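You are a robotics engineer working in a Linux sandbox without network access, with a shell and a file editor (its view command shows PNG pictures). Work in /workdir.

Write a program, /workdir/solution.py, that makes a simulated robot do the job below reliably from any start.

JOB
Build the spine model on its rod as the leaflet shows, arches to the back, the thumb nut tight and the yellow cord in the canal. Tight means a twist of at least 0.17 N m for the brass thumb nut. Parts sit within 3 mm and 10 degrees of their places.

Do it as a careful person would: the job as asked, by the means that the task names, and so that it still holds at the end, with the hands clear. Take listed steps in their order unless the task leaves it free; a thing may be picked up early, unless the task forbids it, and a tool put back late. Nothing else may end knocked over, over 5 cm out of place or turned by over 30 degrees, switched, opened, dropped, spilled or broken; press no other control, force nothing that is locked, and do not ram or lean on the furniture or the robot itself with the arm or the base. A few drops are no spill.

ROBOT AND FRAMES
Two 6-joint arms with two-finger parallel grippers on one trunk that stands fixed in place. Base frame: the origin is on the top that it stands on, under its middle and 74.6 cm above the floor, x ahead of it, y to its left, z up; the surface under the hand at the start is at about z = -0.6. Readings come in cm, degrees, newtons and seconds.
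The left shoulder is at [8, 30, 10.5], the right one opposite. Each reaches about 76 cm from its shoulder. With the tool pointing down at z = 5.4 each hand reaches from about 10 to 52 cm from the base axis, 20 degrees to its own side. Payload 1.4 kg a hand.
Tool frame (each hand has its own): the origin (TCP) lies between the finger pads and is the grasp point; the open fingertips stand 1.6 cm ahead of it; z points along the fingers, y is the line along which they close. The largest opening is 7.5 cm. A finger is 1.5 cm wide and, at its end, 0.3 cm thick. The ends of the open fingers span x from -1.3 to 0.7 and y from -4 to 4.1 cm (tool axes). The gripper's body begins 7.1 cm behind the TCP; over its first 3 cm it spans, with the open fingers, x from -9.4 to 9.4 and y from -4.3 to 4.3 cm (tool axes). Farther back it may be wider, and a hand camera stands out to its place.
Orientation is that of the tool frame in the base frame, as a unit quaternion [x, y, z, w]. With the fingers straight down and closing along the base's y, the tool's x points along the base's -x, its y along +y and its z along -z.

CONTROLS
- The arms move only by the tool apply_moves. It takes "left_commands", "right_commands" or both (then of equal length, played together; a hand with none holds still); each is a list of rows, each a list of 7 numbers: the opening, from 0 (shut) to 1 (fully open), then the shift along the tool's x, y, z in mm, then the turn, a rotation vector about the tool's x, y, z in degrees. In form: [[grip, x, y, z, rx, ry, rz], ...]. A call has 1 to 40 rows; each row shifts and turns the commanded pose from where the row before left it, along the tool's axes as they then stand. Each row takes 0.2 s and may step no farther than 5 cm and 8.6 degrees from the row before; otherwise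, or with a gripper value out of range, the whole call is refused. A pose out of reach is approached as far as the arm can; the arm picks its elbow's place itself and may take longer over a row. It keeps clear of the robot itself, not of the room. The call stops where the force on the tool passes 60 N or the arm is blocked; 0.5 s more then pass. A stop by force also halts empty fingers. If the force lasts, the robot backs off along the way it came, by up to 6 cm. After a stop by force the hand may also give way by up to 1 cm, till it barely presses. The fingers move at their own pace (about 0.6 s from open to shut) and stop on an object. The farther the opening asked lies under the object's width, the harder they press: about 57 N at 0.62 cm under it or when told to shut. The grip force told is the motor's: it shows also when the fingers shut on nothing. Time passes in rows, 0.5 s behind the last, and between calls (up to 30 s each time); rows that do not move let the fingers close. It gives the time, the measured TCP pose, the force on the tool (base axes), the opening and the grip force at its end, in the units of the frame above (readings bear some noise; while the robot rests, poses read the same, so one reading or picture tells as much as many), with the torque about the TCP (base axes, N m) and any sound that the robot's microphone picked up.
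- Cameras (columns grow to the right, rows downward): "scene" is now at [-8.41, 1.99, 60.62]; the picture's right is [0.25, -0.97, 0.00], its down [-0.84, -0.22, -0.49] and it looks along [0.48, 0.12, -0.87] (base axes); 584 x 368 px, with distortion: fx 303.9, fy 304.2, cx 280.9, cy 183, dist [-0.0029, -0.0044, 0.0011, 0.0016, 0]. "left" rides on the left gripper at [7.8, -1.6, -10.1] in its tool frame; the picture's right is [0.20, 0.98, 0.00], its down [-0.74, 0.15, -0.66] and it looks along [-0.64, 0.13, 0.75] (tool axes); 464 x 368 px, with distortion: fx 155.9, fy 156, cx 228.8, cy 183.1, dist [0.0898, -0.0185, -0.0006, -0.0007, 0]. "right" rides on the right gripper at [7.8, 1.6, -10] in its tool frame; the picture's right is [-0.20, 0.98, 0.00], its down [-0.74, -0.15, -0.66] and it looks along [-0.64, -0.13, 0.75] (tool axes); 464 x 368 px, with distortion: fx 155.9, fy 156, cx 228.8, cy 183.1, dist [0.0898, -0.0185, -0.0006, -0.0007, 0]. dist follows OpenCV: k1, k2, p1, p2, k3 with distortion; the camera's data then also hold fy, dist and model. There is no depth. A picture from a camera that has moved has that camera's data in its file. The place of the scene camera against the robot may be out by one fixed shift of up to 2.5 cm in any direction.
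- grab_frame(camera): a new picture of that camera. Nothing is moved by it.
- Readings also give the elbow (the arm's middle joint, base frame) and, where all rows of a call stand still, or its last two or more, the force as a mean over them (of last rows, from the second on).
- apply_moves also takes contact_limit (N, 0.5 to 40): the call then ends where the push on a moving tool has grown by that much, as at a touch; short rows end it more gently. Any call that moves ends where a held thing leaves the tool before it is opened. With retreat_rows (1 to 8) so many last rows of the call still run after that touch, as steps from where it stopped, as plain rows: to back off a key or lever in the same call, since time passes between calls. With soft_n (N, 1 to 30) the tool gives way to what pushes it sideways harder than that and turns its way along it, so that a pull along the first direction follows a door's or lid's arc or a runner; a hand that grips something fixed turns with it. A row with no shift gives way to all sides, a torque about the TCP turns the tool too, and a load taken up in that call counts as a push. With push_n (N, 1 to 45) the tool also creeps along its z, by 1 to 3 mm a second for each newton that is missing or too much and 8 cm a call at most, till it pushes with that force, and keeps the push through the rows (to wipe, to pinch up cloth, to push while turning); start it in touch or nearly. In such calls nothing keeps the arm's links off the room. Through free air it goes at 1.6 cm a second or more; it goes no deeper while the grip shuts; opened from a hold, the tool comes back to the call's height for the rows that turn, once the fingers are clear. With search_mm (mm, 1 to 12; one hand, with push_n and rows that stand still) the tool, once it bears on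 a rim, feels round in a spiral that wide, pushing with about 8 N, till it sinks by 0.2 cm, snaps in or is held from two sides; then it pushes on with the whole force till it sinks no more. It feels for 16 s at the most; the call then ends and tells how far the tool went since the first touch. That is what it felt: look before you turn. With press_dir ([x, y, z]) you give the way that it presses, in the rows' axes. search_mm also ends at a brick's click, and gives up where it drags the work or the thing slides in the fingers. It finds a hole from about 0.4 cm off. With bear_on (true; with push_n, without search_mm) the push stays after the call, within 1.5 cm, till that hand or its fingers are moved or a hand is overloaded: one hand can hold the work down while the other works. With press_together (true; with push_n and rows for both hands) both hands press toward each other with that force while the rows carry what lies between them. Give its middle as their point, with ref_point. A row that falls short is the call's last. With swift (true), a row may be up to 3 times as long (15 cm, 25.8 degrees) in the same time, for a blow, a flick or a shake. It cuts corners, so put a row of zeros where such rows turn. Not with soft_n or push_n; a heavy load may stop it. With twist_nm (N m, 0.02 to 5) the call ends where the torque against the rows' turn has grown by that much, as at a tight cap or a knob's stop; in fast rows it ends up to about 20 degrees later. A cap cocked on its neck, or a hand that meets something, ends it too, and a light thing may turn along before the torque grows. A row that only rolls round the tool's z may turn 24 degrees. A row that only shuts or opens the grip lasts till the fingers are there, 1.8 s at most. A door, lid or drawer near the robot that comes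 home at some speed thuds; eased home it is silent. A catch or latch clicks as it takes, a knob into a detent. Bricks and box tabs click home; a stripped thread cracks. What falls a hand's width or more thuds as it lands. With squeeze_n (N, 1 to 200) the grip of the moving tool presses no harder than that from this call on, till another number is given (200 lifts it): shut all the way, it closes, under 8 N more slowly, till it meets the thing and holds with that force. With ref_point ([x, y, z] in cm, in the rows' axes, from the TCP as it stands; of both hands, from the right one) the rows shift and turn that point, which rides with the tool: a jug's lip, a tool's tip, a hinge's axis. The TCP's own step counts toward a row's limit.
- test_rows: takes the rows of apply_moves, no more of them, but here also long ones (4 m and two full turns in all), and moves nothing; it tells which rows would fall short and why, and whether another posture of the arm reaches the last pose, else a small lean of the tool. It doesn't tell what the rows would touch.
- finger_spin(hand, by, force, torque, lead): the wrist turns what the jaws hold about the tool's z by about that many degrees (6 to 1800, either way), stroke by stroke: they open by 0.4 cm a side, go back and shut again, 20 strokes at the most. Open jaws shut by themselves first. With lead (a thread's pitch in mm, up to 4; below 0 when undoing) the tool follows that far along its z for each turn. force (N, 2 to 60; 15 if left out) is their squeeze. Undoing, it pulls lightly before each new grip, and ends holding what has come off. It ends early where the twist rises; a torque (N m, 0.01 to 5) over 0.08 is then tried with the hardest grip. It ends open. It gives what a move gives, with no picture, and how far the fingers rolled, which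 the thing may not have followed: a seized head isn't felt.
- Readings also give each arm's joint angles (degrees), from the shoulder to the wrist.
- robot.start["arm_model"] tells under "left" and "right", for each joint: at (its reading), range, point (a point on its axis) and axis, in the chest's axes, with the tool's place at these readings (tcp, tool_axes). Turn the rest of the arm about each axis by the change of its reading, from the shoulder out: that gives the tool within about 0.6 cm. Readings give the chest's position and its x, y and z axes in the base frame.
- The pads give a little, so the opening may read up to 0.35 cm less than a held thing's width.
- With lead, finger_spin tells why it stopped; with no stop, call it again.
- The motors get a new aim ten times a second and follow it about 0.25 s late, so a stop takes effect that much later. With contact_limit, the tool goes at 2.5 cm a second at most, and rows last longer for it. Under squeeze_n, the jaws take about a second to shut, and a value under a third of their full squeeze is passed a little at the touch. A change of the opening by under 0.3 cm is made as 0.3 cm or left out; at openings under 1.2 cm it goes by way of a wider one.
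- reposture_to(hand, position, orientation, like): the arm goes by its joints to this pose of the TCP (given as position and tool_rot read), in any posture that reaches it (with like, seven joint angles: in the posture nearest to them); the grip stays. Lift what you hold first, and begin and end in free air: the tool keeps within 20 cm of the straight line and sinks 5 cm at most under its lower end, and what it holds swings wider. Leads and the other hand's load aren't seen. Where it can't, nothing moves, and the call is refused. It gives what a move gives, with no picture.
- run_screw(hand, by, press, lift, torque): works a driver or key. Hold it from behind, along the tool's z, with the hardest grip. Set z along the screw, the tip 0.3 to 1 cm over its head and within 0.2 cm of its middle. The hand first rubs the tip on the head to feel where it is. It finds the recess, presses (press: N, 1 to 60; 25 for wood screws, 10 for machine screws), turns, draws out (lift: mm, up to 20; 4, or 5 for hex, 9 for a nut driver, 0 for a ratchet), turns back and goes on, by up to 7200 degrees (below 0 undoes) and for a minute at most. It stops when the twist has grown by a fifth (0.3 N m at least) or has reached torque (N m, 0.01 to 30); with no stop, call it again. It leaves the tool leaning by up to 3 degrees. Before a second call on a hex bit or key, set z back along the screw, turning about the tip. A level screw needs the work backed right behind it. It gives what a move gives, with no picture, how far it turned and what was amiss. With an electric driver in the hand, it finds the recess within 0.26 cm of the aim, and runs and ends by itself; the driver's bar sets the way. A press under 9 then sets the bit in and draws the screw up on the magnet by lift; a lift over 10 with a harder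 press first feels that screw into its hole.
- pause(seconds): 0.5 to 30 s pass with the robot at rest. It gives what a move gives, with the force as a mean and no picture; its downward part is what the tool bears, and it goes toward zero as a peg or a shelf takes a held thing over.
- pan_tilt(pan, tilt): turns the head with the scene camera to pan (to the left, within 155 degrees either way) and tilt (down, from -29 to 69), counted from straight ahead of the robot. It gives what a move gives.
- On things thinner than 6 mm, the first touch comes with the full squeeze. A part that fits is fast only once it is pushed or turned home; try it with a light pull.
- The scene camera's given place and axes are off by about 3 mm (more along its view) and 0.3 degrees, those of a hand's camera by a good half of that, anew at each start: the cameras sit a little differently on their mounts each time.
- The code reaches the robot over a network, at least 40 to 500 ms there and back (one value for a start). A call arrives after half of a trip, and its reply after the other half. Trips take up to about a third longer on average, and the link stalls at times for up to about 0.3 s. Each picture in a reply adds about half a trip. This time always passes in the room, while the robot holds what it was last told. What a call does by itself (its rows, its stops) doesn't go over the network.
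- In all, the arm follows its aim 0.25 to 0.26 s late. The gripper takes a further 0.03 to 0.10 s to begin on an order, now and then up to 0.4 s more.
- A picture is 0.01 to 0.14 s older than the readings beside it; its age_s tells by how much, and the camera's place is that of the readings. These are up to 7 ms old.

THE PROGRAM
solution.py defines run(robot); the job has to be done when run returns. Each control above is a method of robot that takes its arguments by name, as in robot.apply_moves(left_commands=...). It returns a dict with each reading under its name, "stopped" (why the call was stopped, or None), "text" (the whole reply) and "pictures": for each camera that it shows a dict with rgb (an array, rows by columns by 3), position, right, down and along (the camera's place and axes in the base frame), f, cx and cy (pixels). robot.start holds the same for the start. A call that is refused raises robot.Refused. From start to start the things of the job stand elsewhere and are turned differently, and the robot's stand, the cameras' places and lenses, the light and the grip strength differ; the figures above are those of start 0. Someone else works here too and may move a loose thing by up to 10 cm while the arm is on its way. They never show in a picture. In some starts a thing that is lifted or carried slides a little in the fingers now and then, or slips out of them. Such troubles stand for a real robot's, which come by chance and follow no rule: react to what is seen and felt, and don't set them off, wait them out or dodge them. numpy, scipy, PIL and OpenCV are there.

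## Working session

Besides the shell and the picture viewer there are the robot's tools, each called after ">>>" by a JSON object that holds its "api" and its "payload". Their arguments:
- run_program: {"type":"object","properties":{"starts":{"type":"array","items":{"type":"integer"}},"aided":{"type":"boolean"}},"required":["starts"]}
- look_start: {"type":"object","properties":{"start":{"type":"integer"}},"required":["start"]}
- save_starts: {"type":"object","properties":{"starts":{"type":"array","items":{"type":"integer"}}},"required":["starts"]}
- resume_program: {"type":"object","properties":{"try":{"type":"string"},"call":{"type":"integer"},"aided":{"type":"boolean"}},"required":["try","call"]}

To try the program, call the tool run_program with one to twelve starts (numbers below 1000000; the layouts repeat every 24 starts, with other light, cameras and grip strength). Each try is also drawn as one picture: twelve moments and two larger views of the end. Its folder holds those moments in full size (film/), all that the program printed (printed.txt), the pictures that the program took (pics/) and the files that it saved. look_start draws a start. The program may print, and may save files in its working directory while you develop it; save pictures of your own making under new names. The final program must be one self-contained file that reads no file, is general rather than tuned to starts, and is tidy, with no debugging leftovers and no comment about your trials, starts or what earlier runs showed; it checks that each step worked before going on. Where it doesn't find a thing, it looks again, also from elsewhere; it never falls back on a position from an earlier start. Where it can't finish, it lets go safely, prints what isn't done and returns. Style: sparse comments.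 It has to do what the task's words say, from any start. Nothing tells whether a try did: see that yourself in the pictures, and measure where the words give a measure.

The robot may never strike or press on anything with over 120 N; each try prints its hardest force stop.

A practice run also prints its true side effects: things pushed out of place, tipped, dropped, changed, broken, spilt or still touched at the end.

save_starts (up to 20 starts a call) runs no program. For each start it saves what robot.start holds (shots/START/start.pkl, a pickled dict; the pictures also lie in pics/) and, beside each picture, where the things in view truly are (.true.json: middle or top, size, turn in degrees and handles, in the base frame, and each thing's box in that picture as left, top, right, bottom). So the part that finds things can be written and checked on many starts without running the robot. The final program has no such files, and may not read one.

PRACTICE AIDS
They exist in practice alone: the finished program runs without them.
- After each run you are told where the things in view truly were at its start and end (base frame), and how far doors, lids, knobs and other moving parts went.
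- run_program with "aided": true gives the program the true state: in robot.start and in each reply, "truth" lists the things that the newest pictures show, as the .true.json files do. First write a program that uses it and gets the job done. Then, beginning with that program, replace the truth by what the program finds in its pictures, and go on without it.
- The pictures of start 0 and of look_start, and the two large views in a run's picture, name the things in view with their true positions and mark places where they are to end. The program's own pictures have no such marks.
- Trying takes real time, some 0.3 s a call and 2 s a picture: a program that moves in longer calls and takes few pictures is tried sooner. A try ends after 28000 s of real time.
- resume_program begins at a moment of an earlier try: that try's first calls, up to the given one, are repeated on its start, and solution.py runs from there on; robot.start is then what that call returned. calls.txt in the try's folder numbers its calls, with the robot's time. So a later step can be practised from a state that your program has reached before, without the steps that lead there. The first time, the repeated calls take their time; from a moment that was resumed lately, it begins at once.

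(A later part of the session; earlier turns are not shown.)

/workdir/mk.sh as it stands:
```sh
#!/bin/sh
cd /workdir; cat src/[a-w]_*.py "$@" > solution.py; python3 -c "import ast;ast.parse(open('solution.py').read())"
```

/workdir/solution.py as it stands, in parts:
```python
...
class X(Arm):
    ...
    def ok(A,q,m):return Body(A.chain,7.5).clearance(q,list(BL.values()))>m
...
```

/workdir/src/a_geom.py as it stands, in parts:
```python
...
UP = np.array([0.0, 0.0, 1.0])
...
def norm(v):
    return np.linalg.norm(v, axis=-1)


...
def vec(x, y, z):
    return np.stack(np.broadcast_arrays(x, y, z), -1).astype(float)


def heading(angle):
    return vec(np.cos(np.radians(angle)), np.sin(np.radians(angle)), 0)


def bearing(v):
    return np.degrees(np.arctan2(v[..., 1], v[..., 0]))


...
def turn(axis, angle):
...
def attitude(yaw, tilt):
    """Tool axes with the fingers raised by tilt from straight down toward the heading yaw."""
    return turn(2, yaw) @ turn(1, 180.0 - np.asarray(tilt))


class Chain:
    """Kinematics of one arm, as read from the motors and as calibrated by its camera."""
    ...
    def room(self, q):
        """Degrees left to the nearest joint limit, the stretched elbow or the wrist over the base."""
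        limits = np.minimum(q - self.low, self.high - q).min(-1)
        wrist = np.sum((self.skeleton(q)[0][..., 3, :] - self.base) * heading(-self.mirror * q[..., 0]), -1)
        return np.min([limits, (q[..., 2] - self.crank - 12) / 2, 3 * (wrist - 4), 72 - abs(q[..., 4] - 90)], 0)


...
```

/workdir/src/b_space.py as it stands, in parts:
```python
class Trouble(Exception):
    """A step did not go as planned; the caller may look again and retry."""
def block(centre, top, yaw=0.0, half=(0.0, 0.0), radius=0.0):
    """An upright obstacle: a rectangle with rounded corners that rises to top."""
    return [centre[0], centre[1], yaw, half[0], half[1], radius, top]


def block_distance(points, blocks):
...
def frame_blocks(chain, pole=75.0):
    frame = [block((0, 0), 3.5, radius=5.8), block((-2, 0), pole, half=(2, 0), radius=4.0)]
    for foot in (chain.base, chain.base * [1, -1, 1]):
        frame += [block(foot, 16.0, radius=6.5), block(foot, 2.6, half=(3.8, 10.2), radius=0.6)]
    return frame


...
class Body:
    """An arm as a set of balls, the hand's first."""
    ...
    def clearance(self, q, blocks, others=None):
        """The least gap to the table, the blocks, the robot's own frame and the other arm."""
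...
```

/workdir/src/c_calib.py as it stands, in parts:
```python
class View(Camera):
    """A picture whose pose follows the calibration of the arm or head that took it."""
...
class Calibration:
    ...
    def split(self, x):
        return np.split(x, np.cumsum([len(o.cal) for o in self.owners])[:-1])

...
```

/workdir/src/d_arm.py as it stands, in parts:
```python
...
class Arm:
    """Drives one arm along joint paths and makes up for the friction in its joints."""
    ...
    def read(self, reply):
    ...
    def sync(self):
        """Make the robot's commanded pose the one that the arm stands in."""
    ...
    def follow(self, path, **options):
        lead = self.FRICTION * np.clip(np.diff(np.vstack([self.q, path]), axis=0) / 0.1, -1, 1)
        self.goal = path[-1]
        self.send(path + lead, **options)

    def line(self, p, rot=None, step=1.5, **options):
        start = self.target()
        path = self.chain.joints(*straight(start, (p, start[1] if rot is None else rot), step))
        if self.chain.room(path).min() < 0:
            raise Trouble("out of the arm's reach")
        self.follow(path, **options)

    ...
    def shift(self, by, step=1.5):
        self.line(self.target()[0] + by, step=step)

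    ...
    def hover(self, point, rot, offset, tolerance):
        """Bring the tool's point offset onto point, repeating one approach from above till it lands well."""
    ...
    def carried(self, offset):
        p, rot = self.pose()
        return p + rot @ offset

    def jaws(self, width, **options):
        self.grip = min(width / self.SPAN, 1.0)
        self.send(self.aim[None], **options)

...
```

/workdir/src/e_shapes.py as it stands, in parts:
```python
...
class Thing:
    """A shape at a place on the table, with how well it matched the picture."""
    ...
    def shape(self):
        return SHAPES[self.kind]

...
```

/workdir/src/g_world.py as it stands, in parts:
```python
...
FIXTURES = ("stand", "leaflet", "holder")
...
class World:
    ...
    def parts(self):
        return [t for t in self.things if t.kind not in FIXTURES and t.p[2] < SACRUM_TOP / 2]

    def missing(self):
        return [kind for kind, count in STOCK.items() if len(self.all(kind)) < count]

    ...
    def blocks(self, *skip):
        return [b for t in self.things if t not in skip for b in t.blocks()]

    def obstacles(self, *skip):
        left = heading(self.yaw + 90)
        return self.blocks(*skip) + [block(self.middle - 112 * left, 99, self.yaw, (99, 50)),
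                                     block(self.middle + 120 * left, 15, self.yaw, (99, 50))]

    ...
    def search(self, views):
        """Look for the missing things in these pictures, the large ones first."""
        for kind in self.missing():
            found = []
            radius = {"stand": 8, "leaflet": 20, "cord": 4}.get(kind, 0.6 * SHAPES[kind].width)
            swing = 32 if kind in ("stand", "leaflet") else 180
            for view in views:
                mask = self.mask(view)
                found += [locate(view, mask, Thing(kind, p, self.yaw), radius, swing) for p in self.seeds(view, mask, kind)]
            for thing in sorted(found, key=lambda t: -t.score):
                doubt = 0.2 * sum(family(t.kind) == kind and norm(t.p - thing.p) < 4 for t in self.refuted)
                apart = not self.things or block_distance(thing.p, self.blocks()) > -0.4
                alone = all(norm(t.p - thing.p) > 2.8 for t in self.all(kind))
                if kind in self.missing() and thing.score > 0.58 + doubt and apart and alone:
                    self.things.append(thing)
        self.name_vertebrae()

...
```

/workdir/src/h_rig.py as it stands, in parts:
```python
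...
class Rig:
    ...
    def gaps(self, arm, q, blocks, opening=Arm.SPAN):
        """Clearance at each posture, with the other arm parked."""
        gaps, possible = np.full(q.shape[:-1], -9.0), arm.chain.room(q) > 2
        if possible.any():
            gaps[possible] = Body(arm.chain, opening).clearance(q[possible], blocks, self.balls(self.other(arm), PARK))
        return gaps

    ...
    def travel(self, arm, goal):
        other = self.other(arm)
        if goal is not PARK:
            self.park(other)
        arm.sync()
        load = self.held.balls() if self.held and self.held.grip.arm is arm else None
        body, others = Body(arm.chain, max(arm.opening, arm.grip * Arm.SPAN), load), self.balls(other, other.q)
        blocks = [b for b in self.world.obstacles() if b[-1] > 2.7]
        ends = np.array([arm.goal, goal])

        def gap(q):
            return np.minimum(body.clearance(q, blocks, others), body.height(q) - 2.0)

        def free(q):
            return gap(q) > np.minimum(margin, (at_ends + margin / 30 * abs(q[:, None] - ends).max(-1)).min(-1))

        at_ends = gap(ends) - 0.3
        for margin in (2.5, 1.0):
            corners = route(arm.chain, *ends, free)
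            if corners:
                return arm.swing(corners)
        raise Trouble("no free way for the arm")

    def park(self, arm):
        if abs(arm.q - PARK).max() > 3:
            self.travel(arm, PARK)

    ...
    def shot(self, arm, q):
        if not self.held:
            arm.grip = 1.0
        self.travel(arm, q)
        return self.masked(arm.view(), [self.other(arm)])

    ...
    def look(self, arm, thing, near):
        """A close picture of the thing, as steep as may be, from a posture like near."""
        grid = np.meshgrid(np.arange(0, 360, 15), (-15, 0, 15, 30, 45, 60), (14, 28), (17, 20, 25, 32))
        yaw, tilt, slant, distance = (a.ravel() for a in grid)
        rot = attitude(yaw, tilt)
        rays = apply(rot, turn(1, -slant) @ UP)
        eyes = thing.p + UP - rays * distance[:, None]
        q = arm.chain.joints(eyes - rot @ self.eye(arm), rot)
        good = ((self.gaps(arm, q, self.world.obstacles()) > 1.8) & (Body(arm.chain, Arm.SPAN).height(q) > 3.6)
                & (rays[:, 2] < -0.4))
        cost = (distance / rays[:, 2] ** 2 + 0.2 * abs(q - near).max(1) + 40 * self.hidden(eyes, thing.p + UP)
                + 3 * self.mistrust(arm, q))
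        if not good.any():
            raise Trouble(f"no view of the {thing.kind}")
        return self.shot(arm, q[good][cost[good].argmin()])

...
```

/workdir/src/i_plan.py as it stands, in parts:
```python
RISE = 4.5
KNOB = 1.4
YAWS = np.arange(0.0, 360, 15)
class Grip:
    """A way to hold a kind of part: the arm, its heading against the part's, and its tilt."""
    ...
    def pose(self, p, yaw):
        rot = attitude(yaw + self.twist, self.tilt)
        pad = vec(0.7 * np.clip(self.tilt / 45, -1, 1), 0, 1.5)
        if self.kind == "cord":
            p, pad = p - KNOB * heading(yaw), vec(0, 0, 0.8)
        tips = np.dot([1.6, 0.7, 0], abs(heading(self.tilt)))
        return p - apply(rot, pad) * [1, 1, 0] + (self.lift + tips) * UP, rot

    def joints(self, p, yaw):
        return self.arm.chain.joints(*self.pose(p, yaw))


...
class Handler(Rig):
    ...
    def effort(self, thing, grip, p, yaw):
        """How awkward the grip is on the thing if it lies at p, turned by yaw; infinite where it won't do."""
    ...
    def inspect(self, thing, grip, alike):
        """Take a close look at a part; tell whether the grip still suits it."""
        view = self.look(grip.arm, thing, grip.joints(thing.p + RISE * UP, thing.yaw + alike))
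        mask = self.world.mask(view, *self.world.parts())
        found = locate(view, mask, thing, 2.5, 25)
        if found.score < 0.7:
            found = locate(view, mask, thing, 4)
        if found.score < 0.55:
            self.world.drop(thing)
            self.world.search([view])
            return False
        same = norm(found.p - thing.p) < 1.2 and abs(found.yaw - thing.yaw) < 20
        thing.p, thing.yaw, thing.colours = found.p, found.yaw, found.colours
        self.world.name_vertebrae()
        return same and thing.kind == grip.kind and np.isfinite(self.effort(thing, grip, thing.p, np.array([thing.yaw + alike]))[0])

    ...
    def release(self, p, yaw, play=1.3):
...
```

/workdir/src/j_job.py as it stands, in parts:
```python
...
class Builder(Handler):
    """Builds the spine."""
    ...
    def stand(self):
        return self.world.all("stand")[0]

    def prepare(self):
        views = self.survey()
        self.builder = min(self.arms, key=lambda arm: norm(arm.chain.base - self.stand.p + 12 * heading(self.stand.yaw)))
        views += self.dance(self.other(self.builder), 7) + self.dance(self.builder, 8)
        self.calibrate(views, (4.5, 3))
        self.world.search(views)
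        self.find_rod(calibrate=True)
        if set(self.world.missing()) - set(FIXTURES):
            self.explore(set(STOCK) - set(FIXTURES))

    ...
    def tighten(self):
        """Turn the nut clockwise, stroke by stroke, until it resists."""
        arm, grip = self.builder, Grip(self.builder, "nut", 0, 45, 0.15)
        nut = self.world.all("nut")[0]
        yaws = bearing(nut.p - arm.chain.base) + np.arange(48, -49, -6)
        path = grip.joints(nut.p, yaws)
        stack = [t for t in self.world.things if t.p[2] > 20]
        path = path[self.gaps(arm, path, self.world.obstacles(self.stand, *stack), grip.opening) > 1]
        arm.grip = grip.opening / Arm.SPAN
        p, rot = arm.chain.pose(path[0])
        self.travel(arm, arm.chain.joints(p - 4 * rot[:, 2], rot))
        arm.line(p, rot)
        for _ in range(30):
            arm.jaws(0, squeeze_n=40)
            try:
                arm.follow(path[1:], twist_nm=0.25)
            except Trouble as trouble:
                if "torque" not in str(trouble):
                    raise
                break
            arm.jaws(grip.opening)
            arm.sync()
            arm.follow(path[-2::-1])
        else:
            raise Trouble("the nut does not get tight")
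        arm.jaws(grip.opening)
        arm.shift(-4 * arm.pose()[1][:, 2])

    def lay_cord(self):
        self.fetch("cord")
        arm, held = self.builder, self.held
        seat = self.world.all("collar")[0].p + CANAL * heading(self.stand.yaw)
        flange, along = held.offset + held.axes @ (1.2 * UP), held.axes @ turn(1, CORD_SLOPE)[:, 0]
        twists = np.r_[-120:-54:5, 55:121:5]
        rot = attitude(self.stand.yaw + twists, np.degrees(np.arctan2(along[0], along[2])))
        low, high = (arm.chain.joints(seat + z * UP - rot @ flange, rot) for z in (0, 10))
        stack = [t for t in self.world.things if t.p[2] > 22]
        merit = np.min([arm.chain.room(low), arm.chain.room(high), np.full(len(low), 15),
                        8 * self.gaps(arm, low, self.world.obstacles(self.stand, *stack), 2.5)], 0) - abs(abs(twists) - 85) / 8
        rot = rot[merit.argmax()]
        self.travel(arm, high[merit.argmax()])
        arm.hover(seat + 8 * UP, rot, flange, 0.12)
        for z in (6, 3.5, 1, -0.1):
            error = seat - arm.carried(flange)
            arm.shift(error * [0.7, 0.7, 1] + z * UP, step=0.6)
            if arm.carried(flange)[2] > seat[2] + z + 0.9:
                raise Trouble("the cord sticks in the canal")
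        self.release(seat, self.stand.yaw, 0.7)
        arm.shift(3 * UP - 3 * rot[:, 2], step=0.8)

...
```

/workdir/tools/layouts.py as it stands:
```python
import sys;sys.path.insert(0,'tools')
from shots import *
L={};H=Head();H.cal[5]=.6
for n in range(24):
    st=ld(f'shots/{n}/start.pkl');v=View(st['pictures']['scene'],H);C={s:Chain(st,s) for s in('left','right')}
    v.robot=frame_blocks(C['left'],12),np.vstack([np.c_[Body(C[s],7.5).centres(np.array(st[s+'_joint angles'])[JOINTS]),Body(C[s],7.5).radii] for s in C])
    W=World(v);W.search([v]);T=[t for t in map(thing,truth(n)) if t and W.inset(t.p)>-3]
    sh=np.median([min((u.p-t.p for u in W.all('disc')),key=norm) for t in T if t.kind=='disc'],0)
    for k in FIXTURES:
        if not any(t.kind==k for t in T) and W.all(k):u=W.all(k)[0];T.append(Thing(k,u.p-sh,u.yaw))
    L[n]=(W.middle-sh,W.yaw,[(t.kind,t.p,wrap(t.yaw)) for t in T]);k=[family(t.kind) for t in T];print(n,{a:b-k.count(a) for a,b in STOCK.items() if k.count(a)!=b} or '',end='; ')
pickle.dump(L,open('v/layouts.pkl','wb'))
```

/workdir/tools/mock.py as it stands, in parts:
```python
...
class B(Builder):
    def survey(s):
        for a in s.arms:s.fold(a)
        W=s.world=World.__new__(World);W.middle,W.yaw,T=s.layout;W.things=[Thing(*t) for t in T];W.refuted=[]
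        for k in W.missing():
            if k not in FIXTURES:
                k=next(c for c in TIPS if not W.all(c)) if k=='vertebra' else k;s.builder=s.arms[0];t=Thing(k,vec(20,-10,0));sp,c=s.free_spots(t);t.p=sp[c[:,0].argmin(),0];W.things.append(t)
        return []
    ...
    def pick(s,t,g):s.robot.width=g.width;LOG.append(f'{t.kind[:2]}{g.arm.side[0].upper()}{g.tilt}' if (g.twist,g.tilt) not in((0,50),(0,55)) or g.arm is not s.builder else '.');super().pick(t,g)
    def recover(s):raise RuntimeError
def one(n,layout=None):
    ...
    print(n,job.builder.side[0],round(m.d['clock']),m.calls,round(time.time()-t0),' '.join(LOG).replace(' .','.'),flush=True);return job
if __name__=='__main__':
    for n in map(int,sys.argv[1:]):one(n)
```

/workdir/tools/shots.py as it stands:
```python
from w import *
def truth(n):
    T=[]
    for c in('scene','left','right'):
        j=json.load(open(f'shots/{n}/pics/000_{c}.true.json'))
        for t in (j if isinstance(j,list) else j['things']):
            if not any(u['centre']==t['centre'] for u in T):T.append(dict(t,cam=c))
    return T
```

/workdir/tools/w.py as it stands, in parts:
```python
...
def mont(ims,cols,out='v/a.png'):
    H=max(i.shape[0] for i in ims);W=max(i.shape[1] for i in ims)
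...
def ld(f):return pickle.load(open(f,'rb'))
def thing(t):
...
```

```bash
cd /workdir && export OMP_NUM_THREADS=1 OPENBLAS_NUM_THREADS=1; cat > /tmp/t5.py <<'E'
import sys;sys.path.insert(0,'tools')
from w import *
ch=Chain(ld('shots/11/start.pkl'),'right');print(ch.low,ch.high,ch.base,ch.links,ch.hand,ch.crank)
def tab(z,tilts):
  for tilt in tilts:
    print('z',z,'tilt',tilt,end=': ')
    for r in (15,20,25,30,35,40,45,50,55,60,65,70):
        dy=np.arange(0,181,5);q=ch.joints(ch.base*[1,1,0]+vec(r,0,z),attitude(dy,tilt));ok=(ch.room(q)>2.5)&(Body(ch,5).clearance(q,[block((500,0),1)])>0.05)
        print(r,f'{dy[ok].min()}-{dy[ok].max()}' if ok.any() else '-',end=' | ')
    print()
tab(2.8,(-20,0,25,50,55));tab(7.3,(0,50));tab(28,(40,45,50,55,61,73));tab(36,(61,73))
E
python3 /tmp/t5.py
```

```text
[-148.  -88.    2.  -88.    2. -118.] [173. 118. 175.  88. 178. 118.] [  6.01 -29.99  10.48] [ 2.   26.41 25.22  7.4 ] [ 4.4   0.   16.64] 13.751821068874335
z 2.8 tilt -20: 15 0-125 | 20 0-140 | 25 0-135 | 30 0-130 | 35 30-125 | 40 55-125 | 45 75-125 | 50 95-120 | 55 115-120 | 60 - | 65 - | 70 - | 
z 2.8 tilt 0: 15 40-125 | 20 0-125 | 25 0-120 | 30 0-120 | 35 0-120 | 40 0-120 | 45 0-120 | 50 90-120 | 55 - | 60 - | 65 - | 70 - | 
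z 2.8 tilt 25: 15 45-100 | 20 25-105 | 25 0-105 | 30 0-105 | 35 0-105 | 40 0-105 | 45 0-105 | 50 0-85 | 55 0-40 | 60 - | 65 - | 70 - | 
z 2.8 tilt 50: 15 60-65 | 20 30-75 | 25 0-80 | 30 0-85 | 35 0-90 | 40 0-90 | 45 0-90 | 50 0-80 | 55 0-70 | 60 0-50 | 65 0-30 | 70 - | 
z 2.8 tilt 55: 15 - | 20 30-70 | 25 10-75 | 30 0-80 | 35 0-85 | 40 0-85 | 45 0-85 | 50 0-80 | 55 0-70 | 60 0-55 | 65 0-40 | 70 - | 
z 7.3 tilt 0: 15 0-125 | 20 0-125 | 25 0-120 | 30 0-120 | 35 0-120 | 40 0-120 | 45 65-120 | 50 - | 55 - | 60 - | 65 - | 70 - | 
z 7.3 tilt 50: 15 45-65 | 20 30-75 | 25 0-80 | 30 0-85 | 35 0-90 | 40 0-85 | 45 0-85 | 50 0-75 | 55 0-65 | 60 0-45 | 65 0-20 | 70 - | 
z 28 tilt 40: 15 0-15 | 20 0-30 | 25 0-40 | 30 0-45 | 35 0-45 | 40 0-40 | 45 0-30 | 50 - | 55 - | 60 - | 65 - | 70 - | 
z 28 tilt 45: 15 0-20 | 20 0-35 | 25 0-45 | 30 0-50 | 35 0-50 | 40 0-50 | 45 0-40 | 50 0-10 | 55 - | 60 - | 65 - | 70 - | 
z 28 tilt 50: 15 0-20 | 20 0-35 | 25 0-45 | 30 0-50 | 35 0-55 | 40 0-55 | 45 0-50 | 50 0-30 | 55 - | 60 - | 65 - | 70 - | 
z 28 tilt 55: 15 15-20 | 20 0-35 | 25 0-50 | 30 0-55 | 35 0-55 | 40 0-55 | 45 0-55 | 50 0-40 | 55 0-20 | 60 - | 65 - | 70 - | 
z 28 tilt 61: 15 - | 20 0-35 | 25 0-50 | 30 0-55 | 35 0-60 | 40 0-60 | 45 0-60 | 50 0-50 | 55 0-35 | 60 - | 65 - | 70 - | 
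z 28 tilt 73: 15 - | 20 0-30 | 25 0-40 | 30 0-45 | 35 0-50 | 40 0-55 | 45 0-55 | 50 0-60 | 55 0-50 | 60 0-40 | 65 0-15 | 70 - | 
z 36 tilt 61: 15 - | 20 0-25 | 25 0-35 | 30 0-45 | 35 0-45 | 40 0-45 | 45 0-35 | 50 0-15 | 55 - | 60 - | 65 - | 70 - | 
z 36 tilt 73: 15 - | 20 0-30 | 25 0-40 | 30 0-45 | 35 0-50 | 40 0-55 | 45 0-55 | 50 0-45 | 55 0-30 | 60 - | 65 - | 70 - | 
```

```bash
cd /workdir && export OMP_NUM_THREADS=1 OPENBLAS_NUM_THREADS=1; python3 - <<'E'
p='src/j_job.py';s=open(p).read()
a=s.index("        twists = np.r_[-120");b=s.index("    def recover")
s=s[:a]+'''        yaw = (self.stand.yaw + bearing(seat - arm.chain.base)) / 2
        rot = attitude(yaw, np.degrees(np.arctan2(along[0], along[2])))
        self.travel(arm, arm.chain.joints(seat + 10 * UP - rot @ flange, rot))
        arm.hover(seat + 8 * UP, rot, flange, 0.12)
        for z in (5.5, 3.0):
            arm.shift((seat[2] + z - arm.carried(flange)[2]) * UP, step=0.6)
            if arm.carried(flange)[2] > seat[2] + z + 0.9:
                raise Trouble("the cord sticks in the canal")
        arm.hover(seat + 1.4 * UP, rot, flange, 0.08)
        self.release(seat, self.stand.yaw, 0.8)
        arm.shift(3 * UP - 2 * heading(yaw), step=0.8)

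'''+s[b:]
open(p,'w').write(s)
p='src/i_plan.py';s=open(p).read()
s=s.replace("KNOB = 1.4","KNOB = 1.55")
open(p,'w').write(s)
p='src/h_rig.py';s=open(p).read()
s=s.replace("            self.park(other)\n        arm.sync()\n","            self.park(other)\n").replace("        return self.shot(arm, q[good][cost[good].argmin()])","        arm.sync()\n        return self.shot(arm, q[good][cost[good].argmin()])")
open(p,'w').write(s)
p='tools/layouts.py';s=open(p).read()
s=s.replace("    L[n]=","    if n==13:T.append(Thing('stand',W.middle-sh+1.25*heading(W.yaw),W.yaw))\n    L[n]=")
open(p,'w').write(s)
E
python3 tools/layouts.py >/dev/null; python3 tools/mock.py $(seq 0 11) >/tmp/a 2>&1 & python3 tools/mock.py $(seq 12 23) > /tmp/b 2>&1; wait; cat /tmp/a /tmp/b
```

```text
0 l 818 428 13 rod5 diL0. reL0.. orL0 orL0.. yeL25 yeL0. diL0. grL0.. blL0. diR50. puL0 puL0... <<out of the arm's reach>>
1 r 813 410 15 rod5. reL0. diR0. orR0. diR0. yeL0. diR25. grL25. diR-20. blL-20. diR25.... <<out of the arm's reach>>
2 r 618 308 12 rod5 diR0. reL0.. orR0. diR0. yeL-20..... diR50.... <<out of the arm's reach>>
Traceback (most recent call last):
  File "/workdir/tools/mock.py", line 45, in <module>
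    for n in map(int,sys.argv[1:]):one(n)
                                   ~~~^^^
  File "/workdir/tools/mock.py", line 41, in one
    m.width=2.3;job.tighten();job.lay_cord();job.park(job.builder)
                ~~~~~~~~~~~^^
  File "/workdir/src/j_job.py", line 93, in tighten
    p, rot = arm.chain.pose(path[0])
                            ~~~~^^^
IndexError: index 0 is out of bounds for axis 0 with size 0
12 l 587 301 16 rod4 diL0 diL0. reL0.. orL0.. yeL0.. grL0... <<disc: no way to take the disc>> puL-20... <<out of the arm's reach>>
Traceback (most recent call last):
  File "/workdir/tools/mock.py", line 45, in <module>
    for n in map(int,sys.argv[1:]):one(n)
                                   ~~~^^^
  File "/workdir/tools/mock.py", line 36, in one
    job.prepare()
    ~~~~~~~~~~~^^
  File "/workdir/src/j_job.py", line 20, in prepare
    views += self.dance(self.other(self.builder), 7) + self.dance(self.builder, 8)
                                                       ~~~~~~~~~~^^^^^^^^^^^^^^^^^
  File "/workdir/src/h_rig.py", line 113, in dance
    chosen = [q[0]]
              ~^^^
IndexError: index 0 is out of bounds for axis 0 with size 0
```

```bash
cd /workdir && export OMP_NUM_THREADS=1 OPENBLAS_NUM_THREADS=1; cat > tools/plot.py <<'E'
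import sys;sys.path.insert(0,'tools')
from w import *
def plot(things,mid,yaw,ch,s=2.6,name=''):
    im=np.zeros((int(92*s),int(170*s),3),np.uint8);P=vec(82-np.arange(im.shape[0])[:,None]/s,85-np.arange(im.shape[1])/s,0)
    im[(abs((P-mid)@turn(2,yaw))[...,:2]<[40,60]).all(-1)]=(30,60,40)
    im[block_distance(P,frame_blocks(ch))<0]=90
    for t in things:im[block_distance(P,t.blocks())<0.1]=TIPS.get(t.kind,t.shape.colours[1] if t.kind!='collar' else (255,0,255))
    cv2.putText(im,str(name),(2,16),0,.6,(255,255,0));return im
if __name__=='__main__':
    L=ld('v/layouts.pkl');ch=Chain(ld('shots/0/start.pkl'),'left')
    mont([plot([Thing(*t) for t in L[n][2]],L[n][0],L[n][1],ch,name=n) for n in map(int,sys.argv[1:])],3)
E
python3 tools/plot.py 0 3 12 13 14 20 4 7 10
```

```text
(no output)
```

View /workdir/v/a.png

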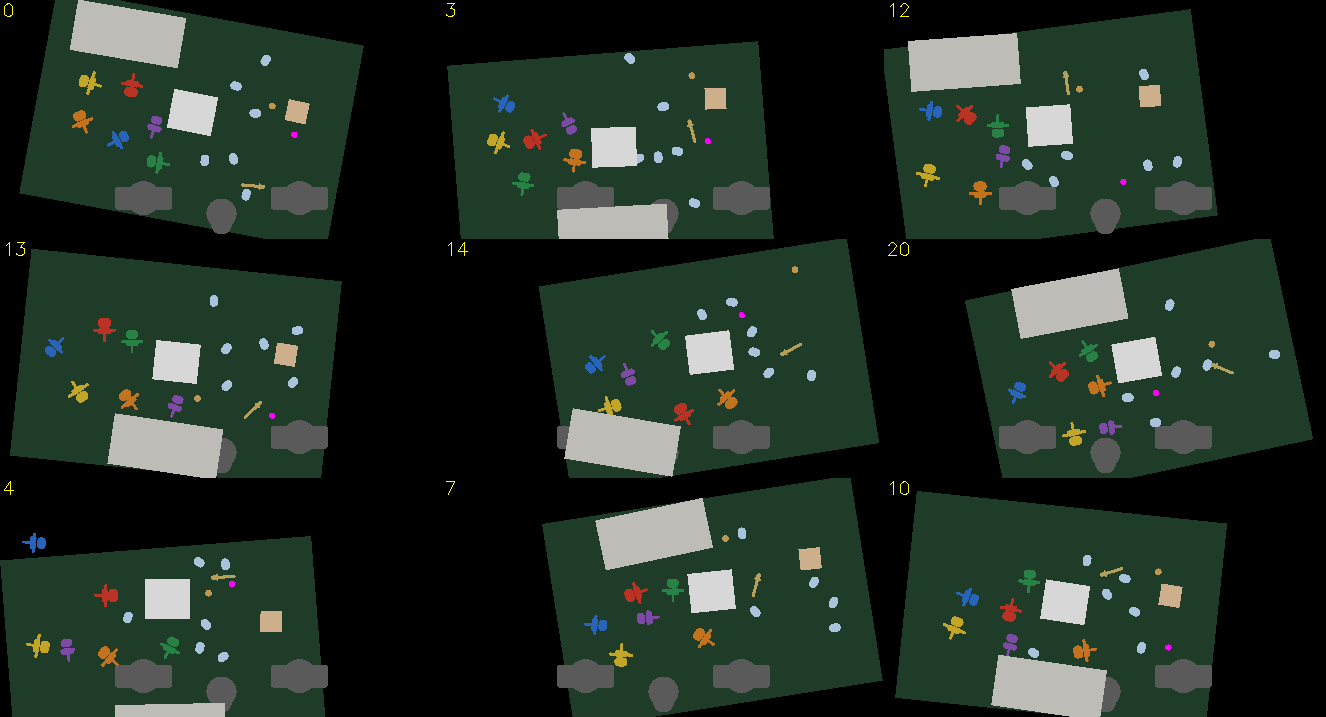

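```bash
cd /workdir && cat > dbg.py <<'E'


import pickle,time,traceback
np.set_printoptions(suppress=True,precision=2,linewidth=220)
PICS=[];TRUTH=[];MOV=[];NOW=[0];JOB=[]
def say(*a):print(f'{NOW[0]:.0f}',*[round(float(x),2) if isinstance(x,(float,np.floating)) else x for x in a],flush=True)
class Spy:
    def __init__(s,r):s.r=r;s.start=r.start;s.Refused=r.Refused;s.n=0;TRUTH.append((0,r.start.get('truth') or []))
    def __getattr__(s,k):
        def call(**kw):
            s.n+=1;d=getattr(s.r,k)(**kw);NOW[0]=d.get('clock',NOW[0])
            if d.get('truth') and k=='grab_frame':TRUTH.append((NOW[0],d['truth']))
            if k!='grab_frame':
                MOV.append((s.n,k,kw,{a:b for a,b in d.items() if a not in('pictures','text','truth')}))
                extra=[l for l in d['text'].split('\n') if l and not l.startswith(('clock','left_','right_','chest','head','left joints','right joints'))]
                if extra and k=='apply_moves' or d['stopped']:say('  !!',s.n,d['stopped'],extra)
            return d
        return call
_view=View.__init__
def _v(s,picture,owner,q=None,play=0.0,opening=0.0):
    _view(s,picture,owner,q,play,opening);j=JOB[0];s.index=len(PICS)
    PICS.append(dict(pic=dict(picture,rgb=cv2.imencode('.png',picture['rgb'])[1]),side='scene' if q is None else 'left' if owner.mirror>0 else 'right',q=q,play=play,opening=opening,t=NOW[0],qs=[a.q for a in j.arms],cal=owner.cal.copy()))
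View.__init__=_v
def true(kind,p):
    c=[t for t in TRUTH[-1][1] if kind in t['name'].split() and 'holder' not in t['name']]
    if c:t=min(c,key=lambda t:norm(t['centre']-p));return np.array(t['centre']),t['yaw'],t.get('tilt')
def save(j):pickle.dump(dict(cals=[o.cal for o in j.calibration.owners],things=[vars(t) for t in j.world.things],middle=j.world.middle,yaw=j.world.yaw,top=j.top,builder=j.builder and j.builder.side,n=j.robot.n),open(f'S{j.robot.n}.pkl','wb'))
def hook(cls,name,after=None,before=None):
    f=getattr(cls,name)
    def g(s,*a,**k):
        if before:before(s,*a)
        r=f(s,*a,**k)
        if after:after(s,r,*a)
        return r
    setattr(cls,name,g)
def things(s):return ' '.join(f'{t.kind[:3]}({t.p[0]:.0f},{t.p[1]:.0f}){t.score:.2f}' for t in s.world.things)+f' missing {s.world.missing()}'
hook(Rig,'__init__',lambda s,r,*a:JOB.append(s))
hook(Rig,'survey',lambda s,r:say('survey',things(s)))
hook(Rig,'calibrate',lambda s,r,*a:say('cal',r*156,len(s.calibration.pairs),len(s.calibration.marks)))
hook(Rig,'explore',lambda s,r,k:say('explored',things(s)),lambda s,k:say('explore',s.world.missing()))
hook(Builder,'prepare',lambda s,r:say('prepared',s.builder.side,s.stand.p,s.stand.yaw,things(s)))
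hook(Handler,'inspect',lambda s,r,t,g,a:say(' look',len(PICS)-1,t.kind,r,t.p[:2],(t.p-s._p)[:2],t.yaw,t.score,true(t.kind,t.p)),lambda s,t,*a:setattr(s,'_p',t.p))
hook(Handler,'pick',lambda s,r,t,g:say(' pick',t.kind,g.arm.side,g.twist,g.tilt,'open',g.arm.opening,'off',s.held.offset-g.pose(t.p,t.yaw)[1].T@(t.p-g.pose(t.p,t.yaw)[0])))
hook(Handler,'put',lambda s,r,p,y:say(' put',p[:2],y))
hook(Arm,'hover',lambda s,r,p,rot,off,tol:say('  hover',s.robot.n-s._n,'at',(s.carried(off)-JOB[0].stand.p),'err',p-s.carried(off),'bias',s.bias),lambda s,*a:setattr(s,'_n',s.robot.n))
hook(Builder,'thread',lambda s,r:say('  in',s.builder.carried(s.held.offset)-s.stand.p))
hook(Builder,'slide',lambda s,r,z:say('  seat',s.builder.carried(s.held.offset)-s.stand.p,s.top,s.builder.reply[s.builder.side+'_ft_force']))
for _n in('mount','tighten','lay_cord'):hook(Builder,_n,None,lambda s,*a,n=_n:(say('==',n,*a,'call',s.robot.n),save(s)))
_run=run
def main(robot):_run(robot)
def run(robot):
    try:main(Spy(robot))
    except Exception:print(traceback.format_exc())
    say('end',time.process_time())
    pickle.dump(dict(pics=PICS,truth=TRUTH,mov=MOV,start={k:v for k,v in robot.start.items() if k!='pictures'}),open('D.pkl','wb'));print(' '*3000)
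E
cat > x1.py <<'E'
def main(robot):
    j=Builder(robot);j.survey();save(j)
E
python3 - <<'E'
p='src/g_world.py';s=open(p).read()
s=s.replace("""                apart = not self.things or block_distance(thing.p, self.blocks()) > -0.4
""","""                apart = block_distance(thing.p, self.blocks() + views[0].robot[0]) > (3 if kind in FIXTURES else -0.4)
""")
open(p,'w').write(s)
p='src/i_plan.py';s=open(p).read()
s=s.replace("thing.p, thing.yaw, thing.colours = found.p, found.yaw, found.colours","thing.p, thing.yaw, thing.score, thing.colours = found.p, found.yaw, found.score, found.colours")
open(p,'w').write(s)
E
./mk.sh dbg.py x1.py
```

```text
(no output)
```

>>> {"api": "run_program", "payload": {"starts": [25,27], "aided": true}}

```text
start 25: the program ran to its end; ended at 17 s after 10 calls; force stops 0; side effects: none; picture: runs/019_start25/film.png
truly, at the start (base frame, cm): spinal disc middle [52.7, -10.1, -0.5], turned 99.0 degrees; red tipped vertebra middle [39.9, 24.0, 0.3], turned -81.0 degrees; spinal disc middle [25.5, -21.4, -0.5], turned -128.0 degrees; orange tipped vertebra middle [17.3, -1.0, 0.3], turned -101.0 degrees; spinal disc middle [46.0, -27.2, -0.5], turned -111.0 degrees; yellow tipped vertebra middle [29.5, 42.5, 0.3], turned 102.0 degrees; spinal disc middle [51.6, -19.6, -0.5], turned 35.0 degrees; green tipped vertebra middle [41.4, 11.8, 0.3], turned 47.0 degrees; spinal disc middle [13.4, -20.1, -0.5], turned 13.0 degrees; blue tipped vertebra middle [12.7, 16.9, 0.3], turned -145.0 degrees; spinal disc middle [55.2, -26.0, -0.5], turned 176.0 degrees; purple tipped vertebra middle [25.3, 14.5, 0.2], turned -57.0 degrees; black collar middle [31.3, -39.3, -0.5], turned 46.0 degrees; spinal cord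 model middle [46.3, -36.1, -0.1], turned 113.0 degrees; brass thumb nut middle [37.1, -34.7, -0.2], turned 160.0 degrees; leaflet middle [59.2, 24.3, 12.3], turned -77.0 degrees
truly, at the end (base frame, cm): spinal disc middle [52.7, -10.1, -0.5], turned 99.0 degrees; red tipped vertebra middle [39.9, 24.0, 0.3], turned -81.0 degrees; spinal disc middle [25.5, -21.4, -0.5], turned -128.0 degrees; orange tipped vertebra middle [17.3, -1.0, 0.3], turned -101.0 degrees; spinal disc middle [46.0, -27.2, -0.5], turned -111.0 degrees; yellow tipped vertebra middle [29.5, 42.5, 0.3], turned 102.0 degrees; spinal disc middle [51.6, -19.6, -0.5], turned 35.0 degrees; green tipped vertebra middle [41.4, 11.8, 0.3], turned 47.0 degrees; spinal disc middle [13.4, -20.1, -0.5], turned 13.0 degrees; blue tipped vertebra middle [12.7, 16.9, 0.3], turned -145.0 degrees; spinal disc middle [55.2, -26.0, -0.5], turned 176.0 degrees; purple tipped vertebra middle [25.3, 14.5, 0.2], turned -57.0 degrees; black collar middle [31.3, -39.3, -0.5], turned 46.0 degrees; spinal cord model middle [46.3, -36.1, -0.1], turned 113.0 degrees; brass thumb nut middle [37.1, -34.7, -0.2], turned 160.0 degrees

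start 27: the program ran to its end; ended at 17 s after 10 calls; force stops 0; side effects: none; picture: runs/019_start27/film.png
truly, at the start (base frame, cm): spinal disc middle [24.0, -5.4, -0.4], turned 79.0 degrees; red tipped vertebra middle [28.6, 49.2, 0.5], turned -156.0 degrees; spinal disc middle [41.2, 0.1, -0.4], turned -82.0 degrees; orange tipped vertebra middle [20.3, 34.1, 0.5], turned 82.0 degrees; spinal disc middle [21.7, 2.0, -0.4], turned -174.0 degrees; yellow tipped vertebra middle [27.3, 63.2, 0.5], turned 158.0 degrees; spinal disc middle [21.2, 9.6, -0.4], turned 115.0 degrees; green tipped vertebra middle [11.3, 53.9, 0.4], turned 82.0 degrees; spinal disc middle [4.1, -11.9, -0.4], turned 71.0 degrees; blue tipped vertebra middle [42.4, 61.5, 0.4], turned -27.0 degrees; spinal disc middle [59.7, 13.0, -0.4], turned 44.0 degrees; purple tipped vertebra middle [34.9, 36.6, 0.3], turned -64.0 degrees; black collar middle [27.9, -17.0, -0.3], turned -121.0 degrees; spinal cord model middle [31.7, -11.0, 0.0], turned 105.0 degrees; brass thumb nut middle [53.1, -10.9, -0.1], turned 68.0 degrees; cord holder middle [44.3, -20.0, 3.1], turned -88.0 degrees
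truly, at the end (base frame, cm): spinal disc middle [24.0, -5.4, -0.4], turned 79.0 degrees; red tipped vertebra middle [28.6, 49.2, 0.5], turned -156.0 degrees; spinal disc middle [41.2, 0.1, -0.4], turned -82.0 degrees; orange tipped vertebra middle [20.3, 34.1, 0.5], turned 82.0 degrees; spinal disc middle [21.7, 2.0, -0.4], turned -174.0 degrees; yellow tipped vertebra middle [27.3, 63.2, 0.5], turned 158.0 degrees; spinal disc middle [21.2, 9.6, -0.4], turned 115.0 degrees; green tipped vertebra middle [11.3, 53.9, 0.4], turned 82.0 degrees; spinal disc middle [4.1, -11.9, -0.4], turned 71.0 degrees; blue tipped vertebra middle [42.4, 61.5, 0.4], turned -27.0 degrees; spinal disc middle [59.7, 13.0, -0.4], turned 44.0 degrees; purple tipped vertebra middle [34.9, 36.6, 0.3], turned -64.0 degrees; black collar middle [27.9, -17.0, -0.3], turned -121.0 degrees; spinal cord model middle [31.7, -11.0, 0.0], turned 105.0 degrees; brass thumb nut middle [53.1, -10.9, -0.1], turned 68.0 degrees
```

```bash
cd /workdir && export OMP_NUM_THREADS=1 OPENBLAS_NUM_THREADS=1; head -qn1 runs/019_*/printed.txt; python3 - <<'E'
p='tools/layouts.py';s=open(p).read()
s=s.replace("    for k in FIXTURES:","    if norm(sh)>3.5:sh=vec(1.3,0,0)\n    for k in ('stand','holder'):")
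s=s.replace("    L[n]=","    if not any(t.kind=='leaflet' for t in T):S=[t for t in T if t.kind=='stand'][0];T.append(Thing('leaflet',S.p+turn(2,S.yaw)@[25.5,26,0],S.yaw))\n    L[n]=").replace("if n==13:","if not any(t.kind=='stand' for t in T):")
open(p,'w').write(s)
p='src/j_job.py';s=open(p).read()
a=s.index("        arm, grip = self.builder, Grip(");b=s.index("    def lay_cord")
s=s[:a]+'''        arm, grip = self.builder, Grip(self.builder, "nut", 0, 52, 0.15)
        nut = self.world.all("nut")[0]
        yaw = bearing(nut.p - arm.chain.base)
        path = grip.joints(nut.p, yaw + np.arange(48, -49, -6))
        path = path[(arm.chain.room(path) > 4) & (self.gaps(arm, path, self.world.obstacles(*self.stack())) > 0.3)]
        arm.grip = grip.opening / Arm.SPAN
        self.travel(arm, grip.joints(nut.p + UP - 4 * heading(yaw), yaw))
        arm.line(*grip.pose(nut.p, yaw))
        for _ in range(30):
            arm.follow(path[abs(path - arm.q).max(1).argmin()::-1])
            arm.jaws(0, squeeze_n=40)
            try:
                arm.follow(path[1:], twist_nm=0.25)
            except Trouble as trouble:
                if "torque" not in str(trouble):
                    raise
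                break
            arm.jaws(grip.opening)
            arm.sync()
        else:
            raise Trouble("the nut does not get tight")
        arm.jaws(grip.opening)
        arm.line(*grip.pose(nut.p + UP - 4 * heading(yaw), yaw))

'''+s[b:]
s=s.replace("    def prepare(self):",'''    def stack(self):
        return [self.stand] + [t for t in self.world.things if t.p[2] >= SACRUM_TOP]

    def prepare(self):''')
open(p,'w').write(s)
E
python3 tools/layouts.py >/dev/null; python3 tools/mock.py $(seq 0 11) >/tmp/a 2>&1 & python3 tools/mock.py $(seq 12 23) > /tmp/b 2>&1; wait; cat /tmp/a /tmp/b
```

```text
17 survey sta(38,-6)0.91 lea(60,25)0.98 hol(56,-43)0.73 gre(43,10)0.86 yel(32,44)0.85 ora(14,-0)0.83 red(37,24)0.81 pur(22,14)0.77 blu(11,20)0.74 cor(49,-35)0.78 dis(25,-21)0.95 dis(55,-25)0.94 dis(51,-19)0.93 dis(14,-19)0.93 dis(46,-27)0.92 dis(54,-10)0.92 nut(36,-35)0.91 col(31,-39)0.88 missing []
17 survey sta(34,19)0.89 lea(61,44)0.85 hol(45,-20)0.81 yel(29,68)0.82 red(28,53)0.80 gre(14,55)0.80 blu(42,60)0.79 ora(23,35)0.78 pur(33,36)0.78 cor(35,-10)0.74 dis(22,2)0.96 dis(4,-11)0.96 dis(24,-5)0.96 dis(21,10)0.95 dis(42,0)0.93 dis(61,14)0.92 nut(54,-11)0.93 col(28,-17)0.88 missing []
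0 l 881 459 14 rod5 diL0. reL0.. orL0 orL0.. yeL25 yeL0. diL0. grL0.. blL0. diR50. puL0 puL0... coR-20 coL-8
1 r 830 427 11 rod5. reL0. diR0. orR0.. yeL0. diR25. grL25. diR-20. blL-20. diR25.... coR25 coR-8
2 r 780 387 10 rod5 diR0. reL0.. orR0. diR0. yeL-20..... diR50.... coR-20 coR-20
3 l 766 387 9 rod5. reL0.. orL-20.. yeL0 yeL0.. grL0... diR0.... coR0 coL-8
4 l 758 383 12 rod5. reL0. diL0. orL-20. diL0... grL-20. diL-20. <<blue: no way to take the blue>>. puL-20... coR25 coL-8
5 l 886 441 13 rod5 coR25. reL0 reL0. diR0. orL-20.. yeL-20. diR25. grL50 grR0... diR25. puL-20... coL-8
6 l 763 375 12 rod5 coR25 diL0...... diR0. grL25 grL0. diR-20.. <<disc: no way to take the disc>> puL-20... coL-8
7 r 819 415 10 rod5. reL0. diR0. orR-20. diR25. yeL0. diR0. grL25.... puL0... coR0 coR-8
8 l 899 443 13 rod5. reL25. diR25. orR0. diR0. yeL0. diR25. grL0 grL0. diR0. <<blue: no way to take the blue>> diR25. puL0... coR50 coL-20
9 l 885 443 14 rod5 diL0. reL0.. orL-20. diR0. yeL0. diR0. grR50. diR0.. diR0. puL-20... coR-20 coL-8
10 l 772 395 19 rod5 diL25. reL0.. orL0.. yeL0.. grL25 grL0. puL-20 coR-20 diR50.. <<disc: no way to take the disc>>... coL-8
11 r 851 427 12 rod5 diR0. reL0. diR0. orL0.. yeL0. diR0.. diR25. blL0.. puR0... coR25 coR-8
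12 l 701 353 13 rod4 diL0 diL0. reL0.. orL0.. yeL0.. grL0... <<disc: no way to take the disc>> puL-20... <<no way to take the cord>>
13 l 912 455 16 rod5 diR0. reL50 reR0. diR25. orL-20. diR50... grL25 grL0. diR25. <<blue: no way to take the blue>> diR0. puL0 puL0... coR0 coL-8
14 r 736 372 13 rod5. reL0.. orR-20. diR0.. diR25. grR25.. blL0. coR25 <<disc: no way to take the disc>>.. <<nut: no way to take the nut>> coR0 coR-20
15 r 754 366 10 rod5. reL0. diR0... yeL0.. grL25.. blL0.. puL0... <<no way to take the cord>>
16 l 717 351 10 rod5 coR0... orR-20... diR25... blL25 blL0. <<disc: no way to take the disc>>... coL-8
17 l 869 441 12 rod5. reL25 reL0. diR25. orL0.... grR25. diR50. blL25 blL0. diR0. puL0... coR0 coL-8
18 r 790 393 9 rod5 coR0. reL0.. orL25. diR0. yeL0.. grL-20.... puL0... coR-20
19 l 927 477 14 rod5. reL0. diR0. orL0. diR-20. yeL0 yeL0.. grL0 grL0. diR25. blL25 blL0. diR25. puL-20... coR0 coL-8
20 r 749 375 10 rod5 coR0 diR0.. diR0. orL0. diR0. yeL25.... blL0.. <<purple: no way to take the purple>>.. coR-8
21 l 747 383 10 rod5 diL0. reL0. diL0. orL0.... grL0.... puL-20... coL25 coL-20
22 l 896 442 13 rod5 diR0... orR0. diR0. yeL25 yeL0. diR-20. <<green: no way to take the green>> diR0. blL25 blL0. diR0. puL0... coR0 coL-8
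23 l 812 401 14 rod5. reL0. diR0. orL0.... grR25. diR25. blL25 blL0. <<disc: no way to take the disc>> puL-20... coR0 coL-8
```

```bash
cd /workdir && export OMP_NUM_THREADS=1 OPENBLAS_NUM_THREADS=1; cat > /tmp/t6.py <<'E'
import sys;sys.path.insert(0,'tools')
from mock import *
from plot import plot
ims=[];f=B.next_move
def g(s,kind):
    try:return f(s,kind)
    except Trouble:
        t=[t for t in s.world.parts() if t.kind==kind][0];print(n,kind,t.p[:2],round(t.yaw),end=' ')
        for a in s.arms:print(a.side[0],round(norm((t.p-a.chain.base)[:2])),[(ti,tw) for ti in(-20,0,25,50) for tw in ((0,90,180,270) if kind in('disc','nut') else(0,180)) if np.isfinite(s.effort(t,Grip(a,kind,tw%180,ti) if kind=='disc' else Grip(a,kind,tw,ti),t.p,np.array([t.yaw+(tw//180*180 if kind=='disc' else 0)])))[0]],end=' ')
        print();ims.append(plot(s.world.things,s.world.middle,s.world.yaw,s.arms[0].chain,name=f'{n} {kind}'));raise
B.next_move=g
import mock;mock.print=lambda *a,**k:0
for n in (4,6,8,10,12,13,14,15,16,20,22,23):one(n)
mont([cv2.resize(i,None,fx=.8,fy=.8,interpolation=cv2.INTER_AREA) for i in ims],4)
E
python3 /tmp/t6.py
```

```text
4 blue [57.1  69.26] 86 l 64 [] r 112 [] 
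6 disc [57.6 16.2] -52 l 53 [] r 69 [] 
8 blue [54.88 56.09] 108 l 55 [] r 99 [] 
10 disc [14.9 27.6] -36 l 9 [] r 58 [] 
12 disc [ 53.6 -14.8] 111 l 65 [] r 50 [] 
12 cord [52.68 15.23] -172 l 49 [] r 65 [] 
13 blue [38.95 65.78] -44 l 49 [] r 101 [] 
14 disc [ 53.1 -14.8] -64 l 65 [] r 49 [] 
14 nut [ 70.4 -50.6] -175 l 103 [] r 68 [] 
15 cord [ 59.14 -47.84] -79 l 94 [] r 56 [] 
16 disc [49.5 15. ] 98 l 46 [] r 63 [] 
20 purple [9.35 0.75] -83 l 29 [] r 31 [] 
22 green [18.36 28.59] -37 l 12 [] r 60 [] 
23 disc [51.2 12.3] -143 l 49 [] r 62 [] 
```

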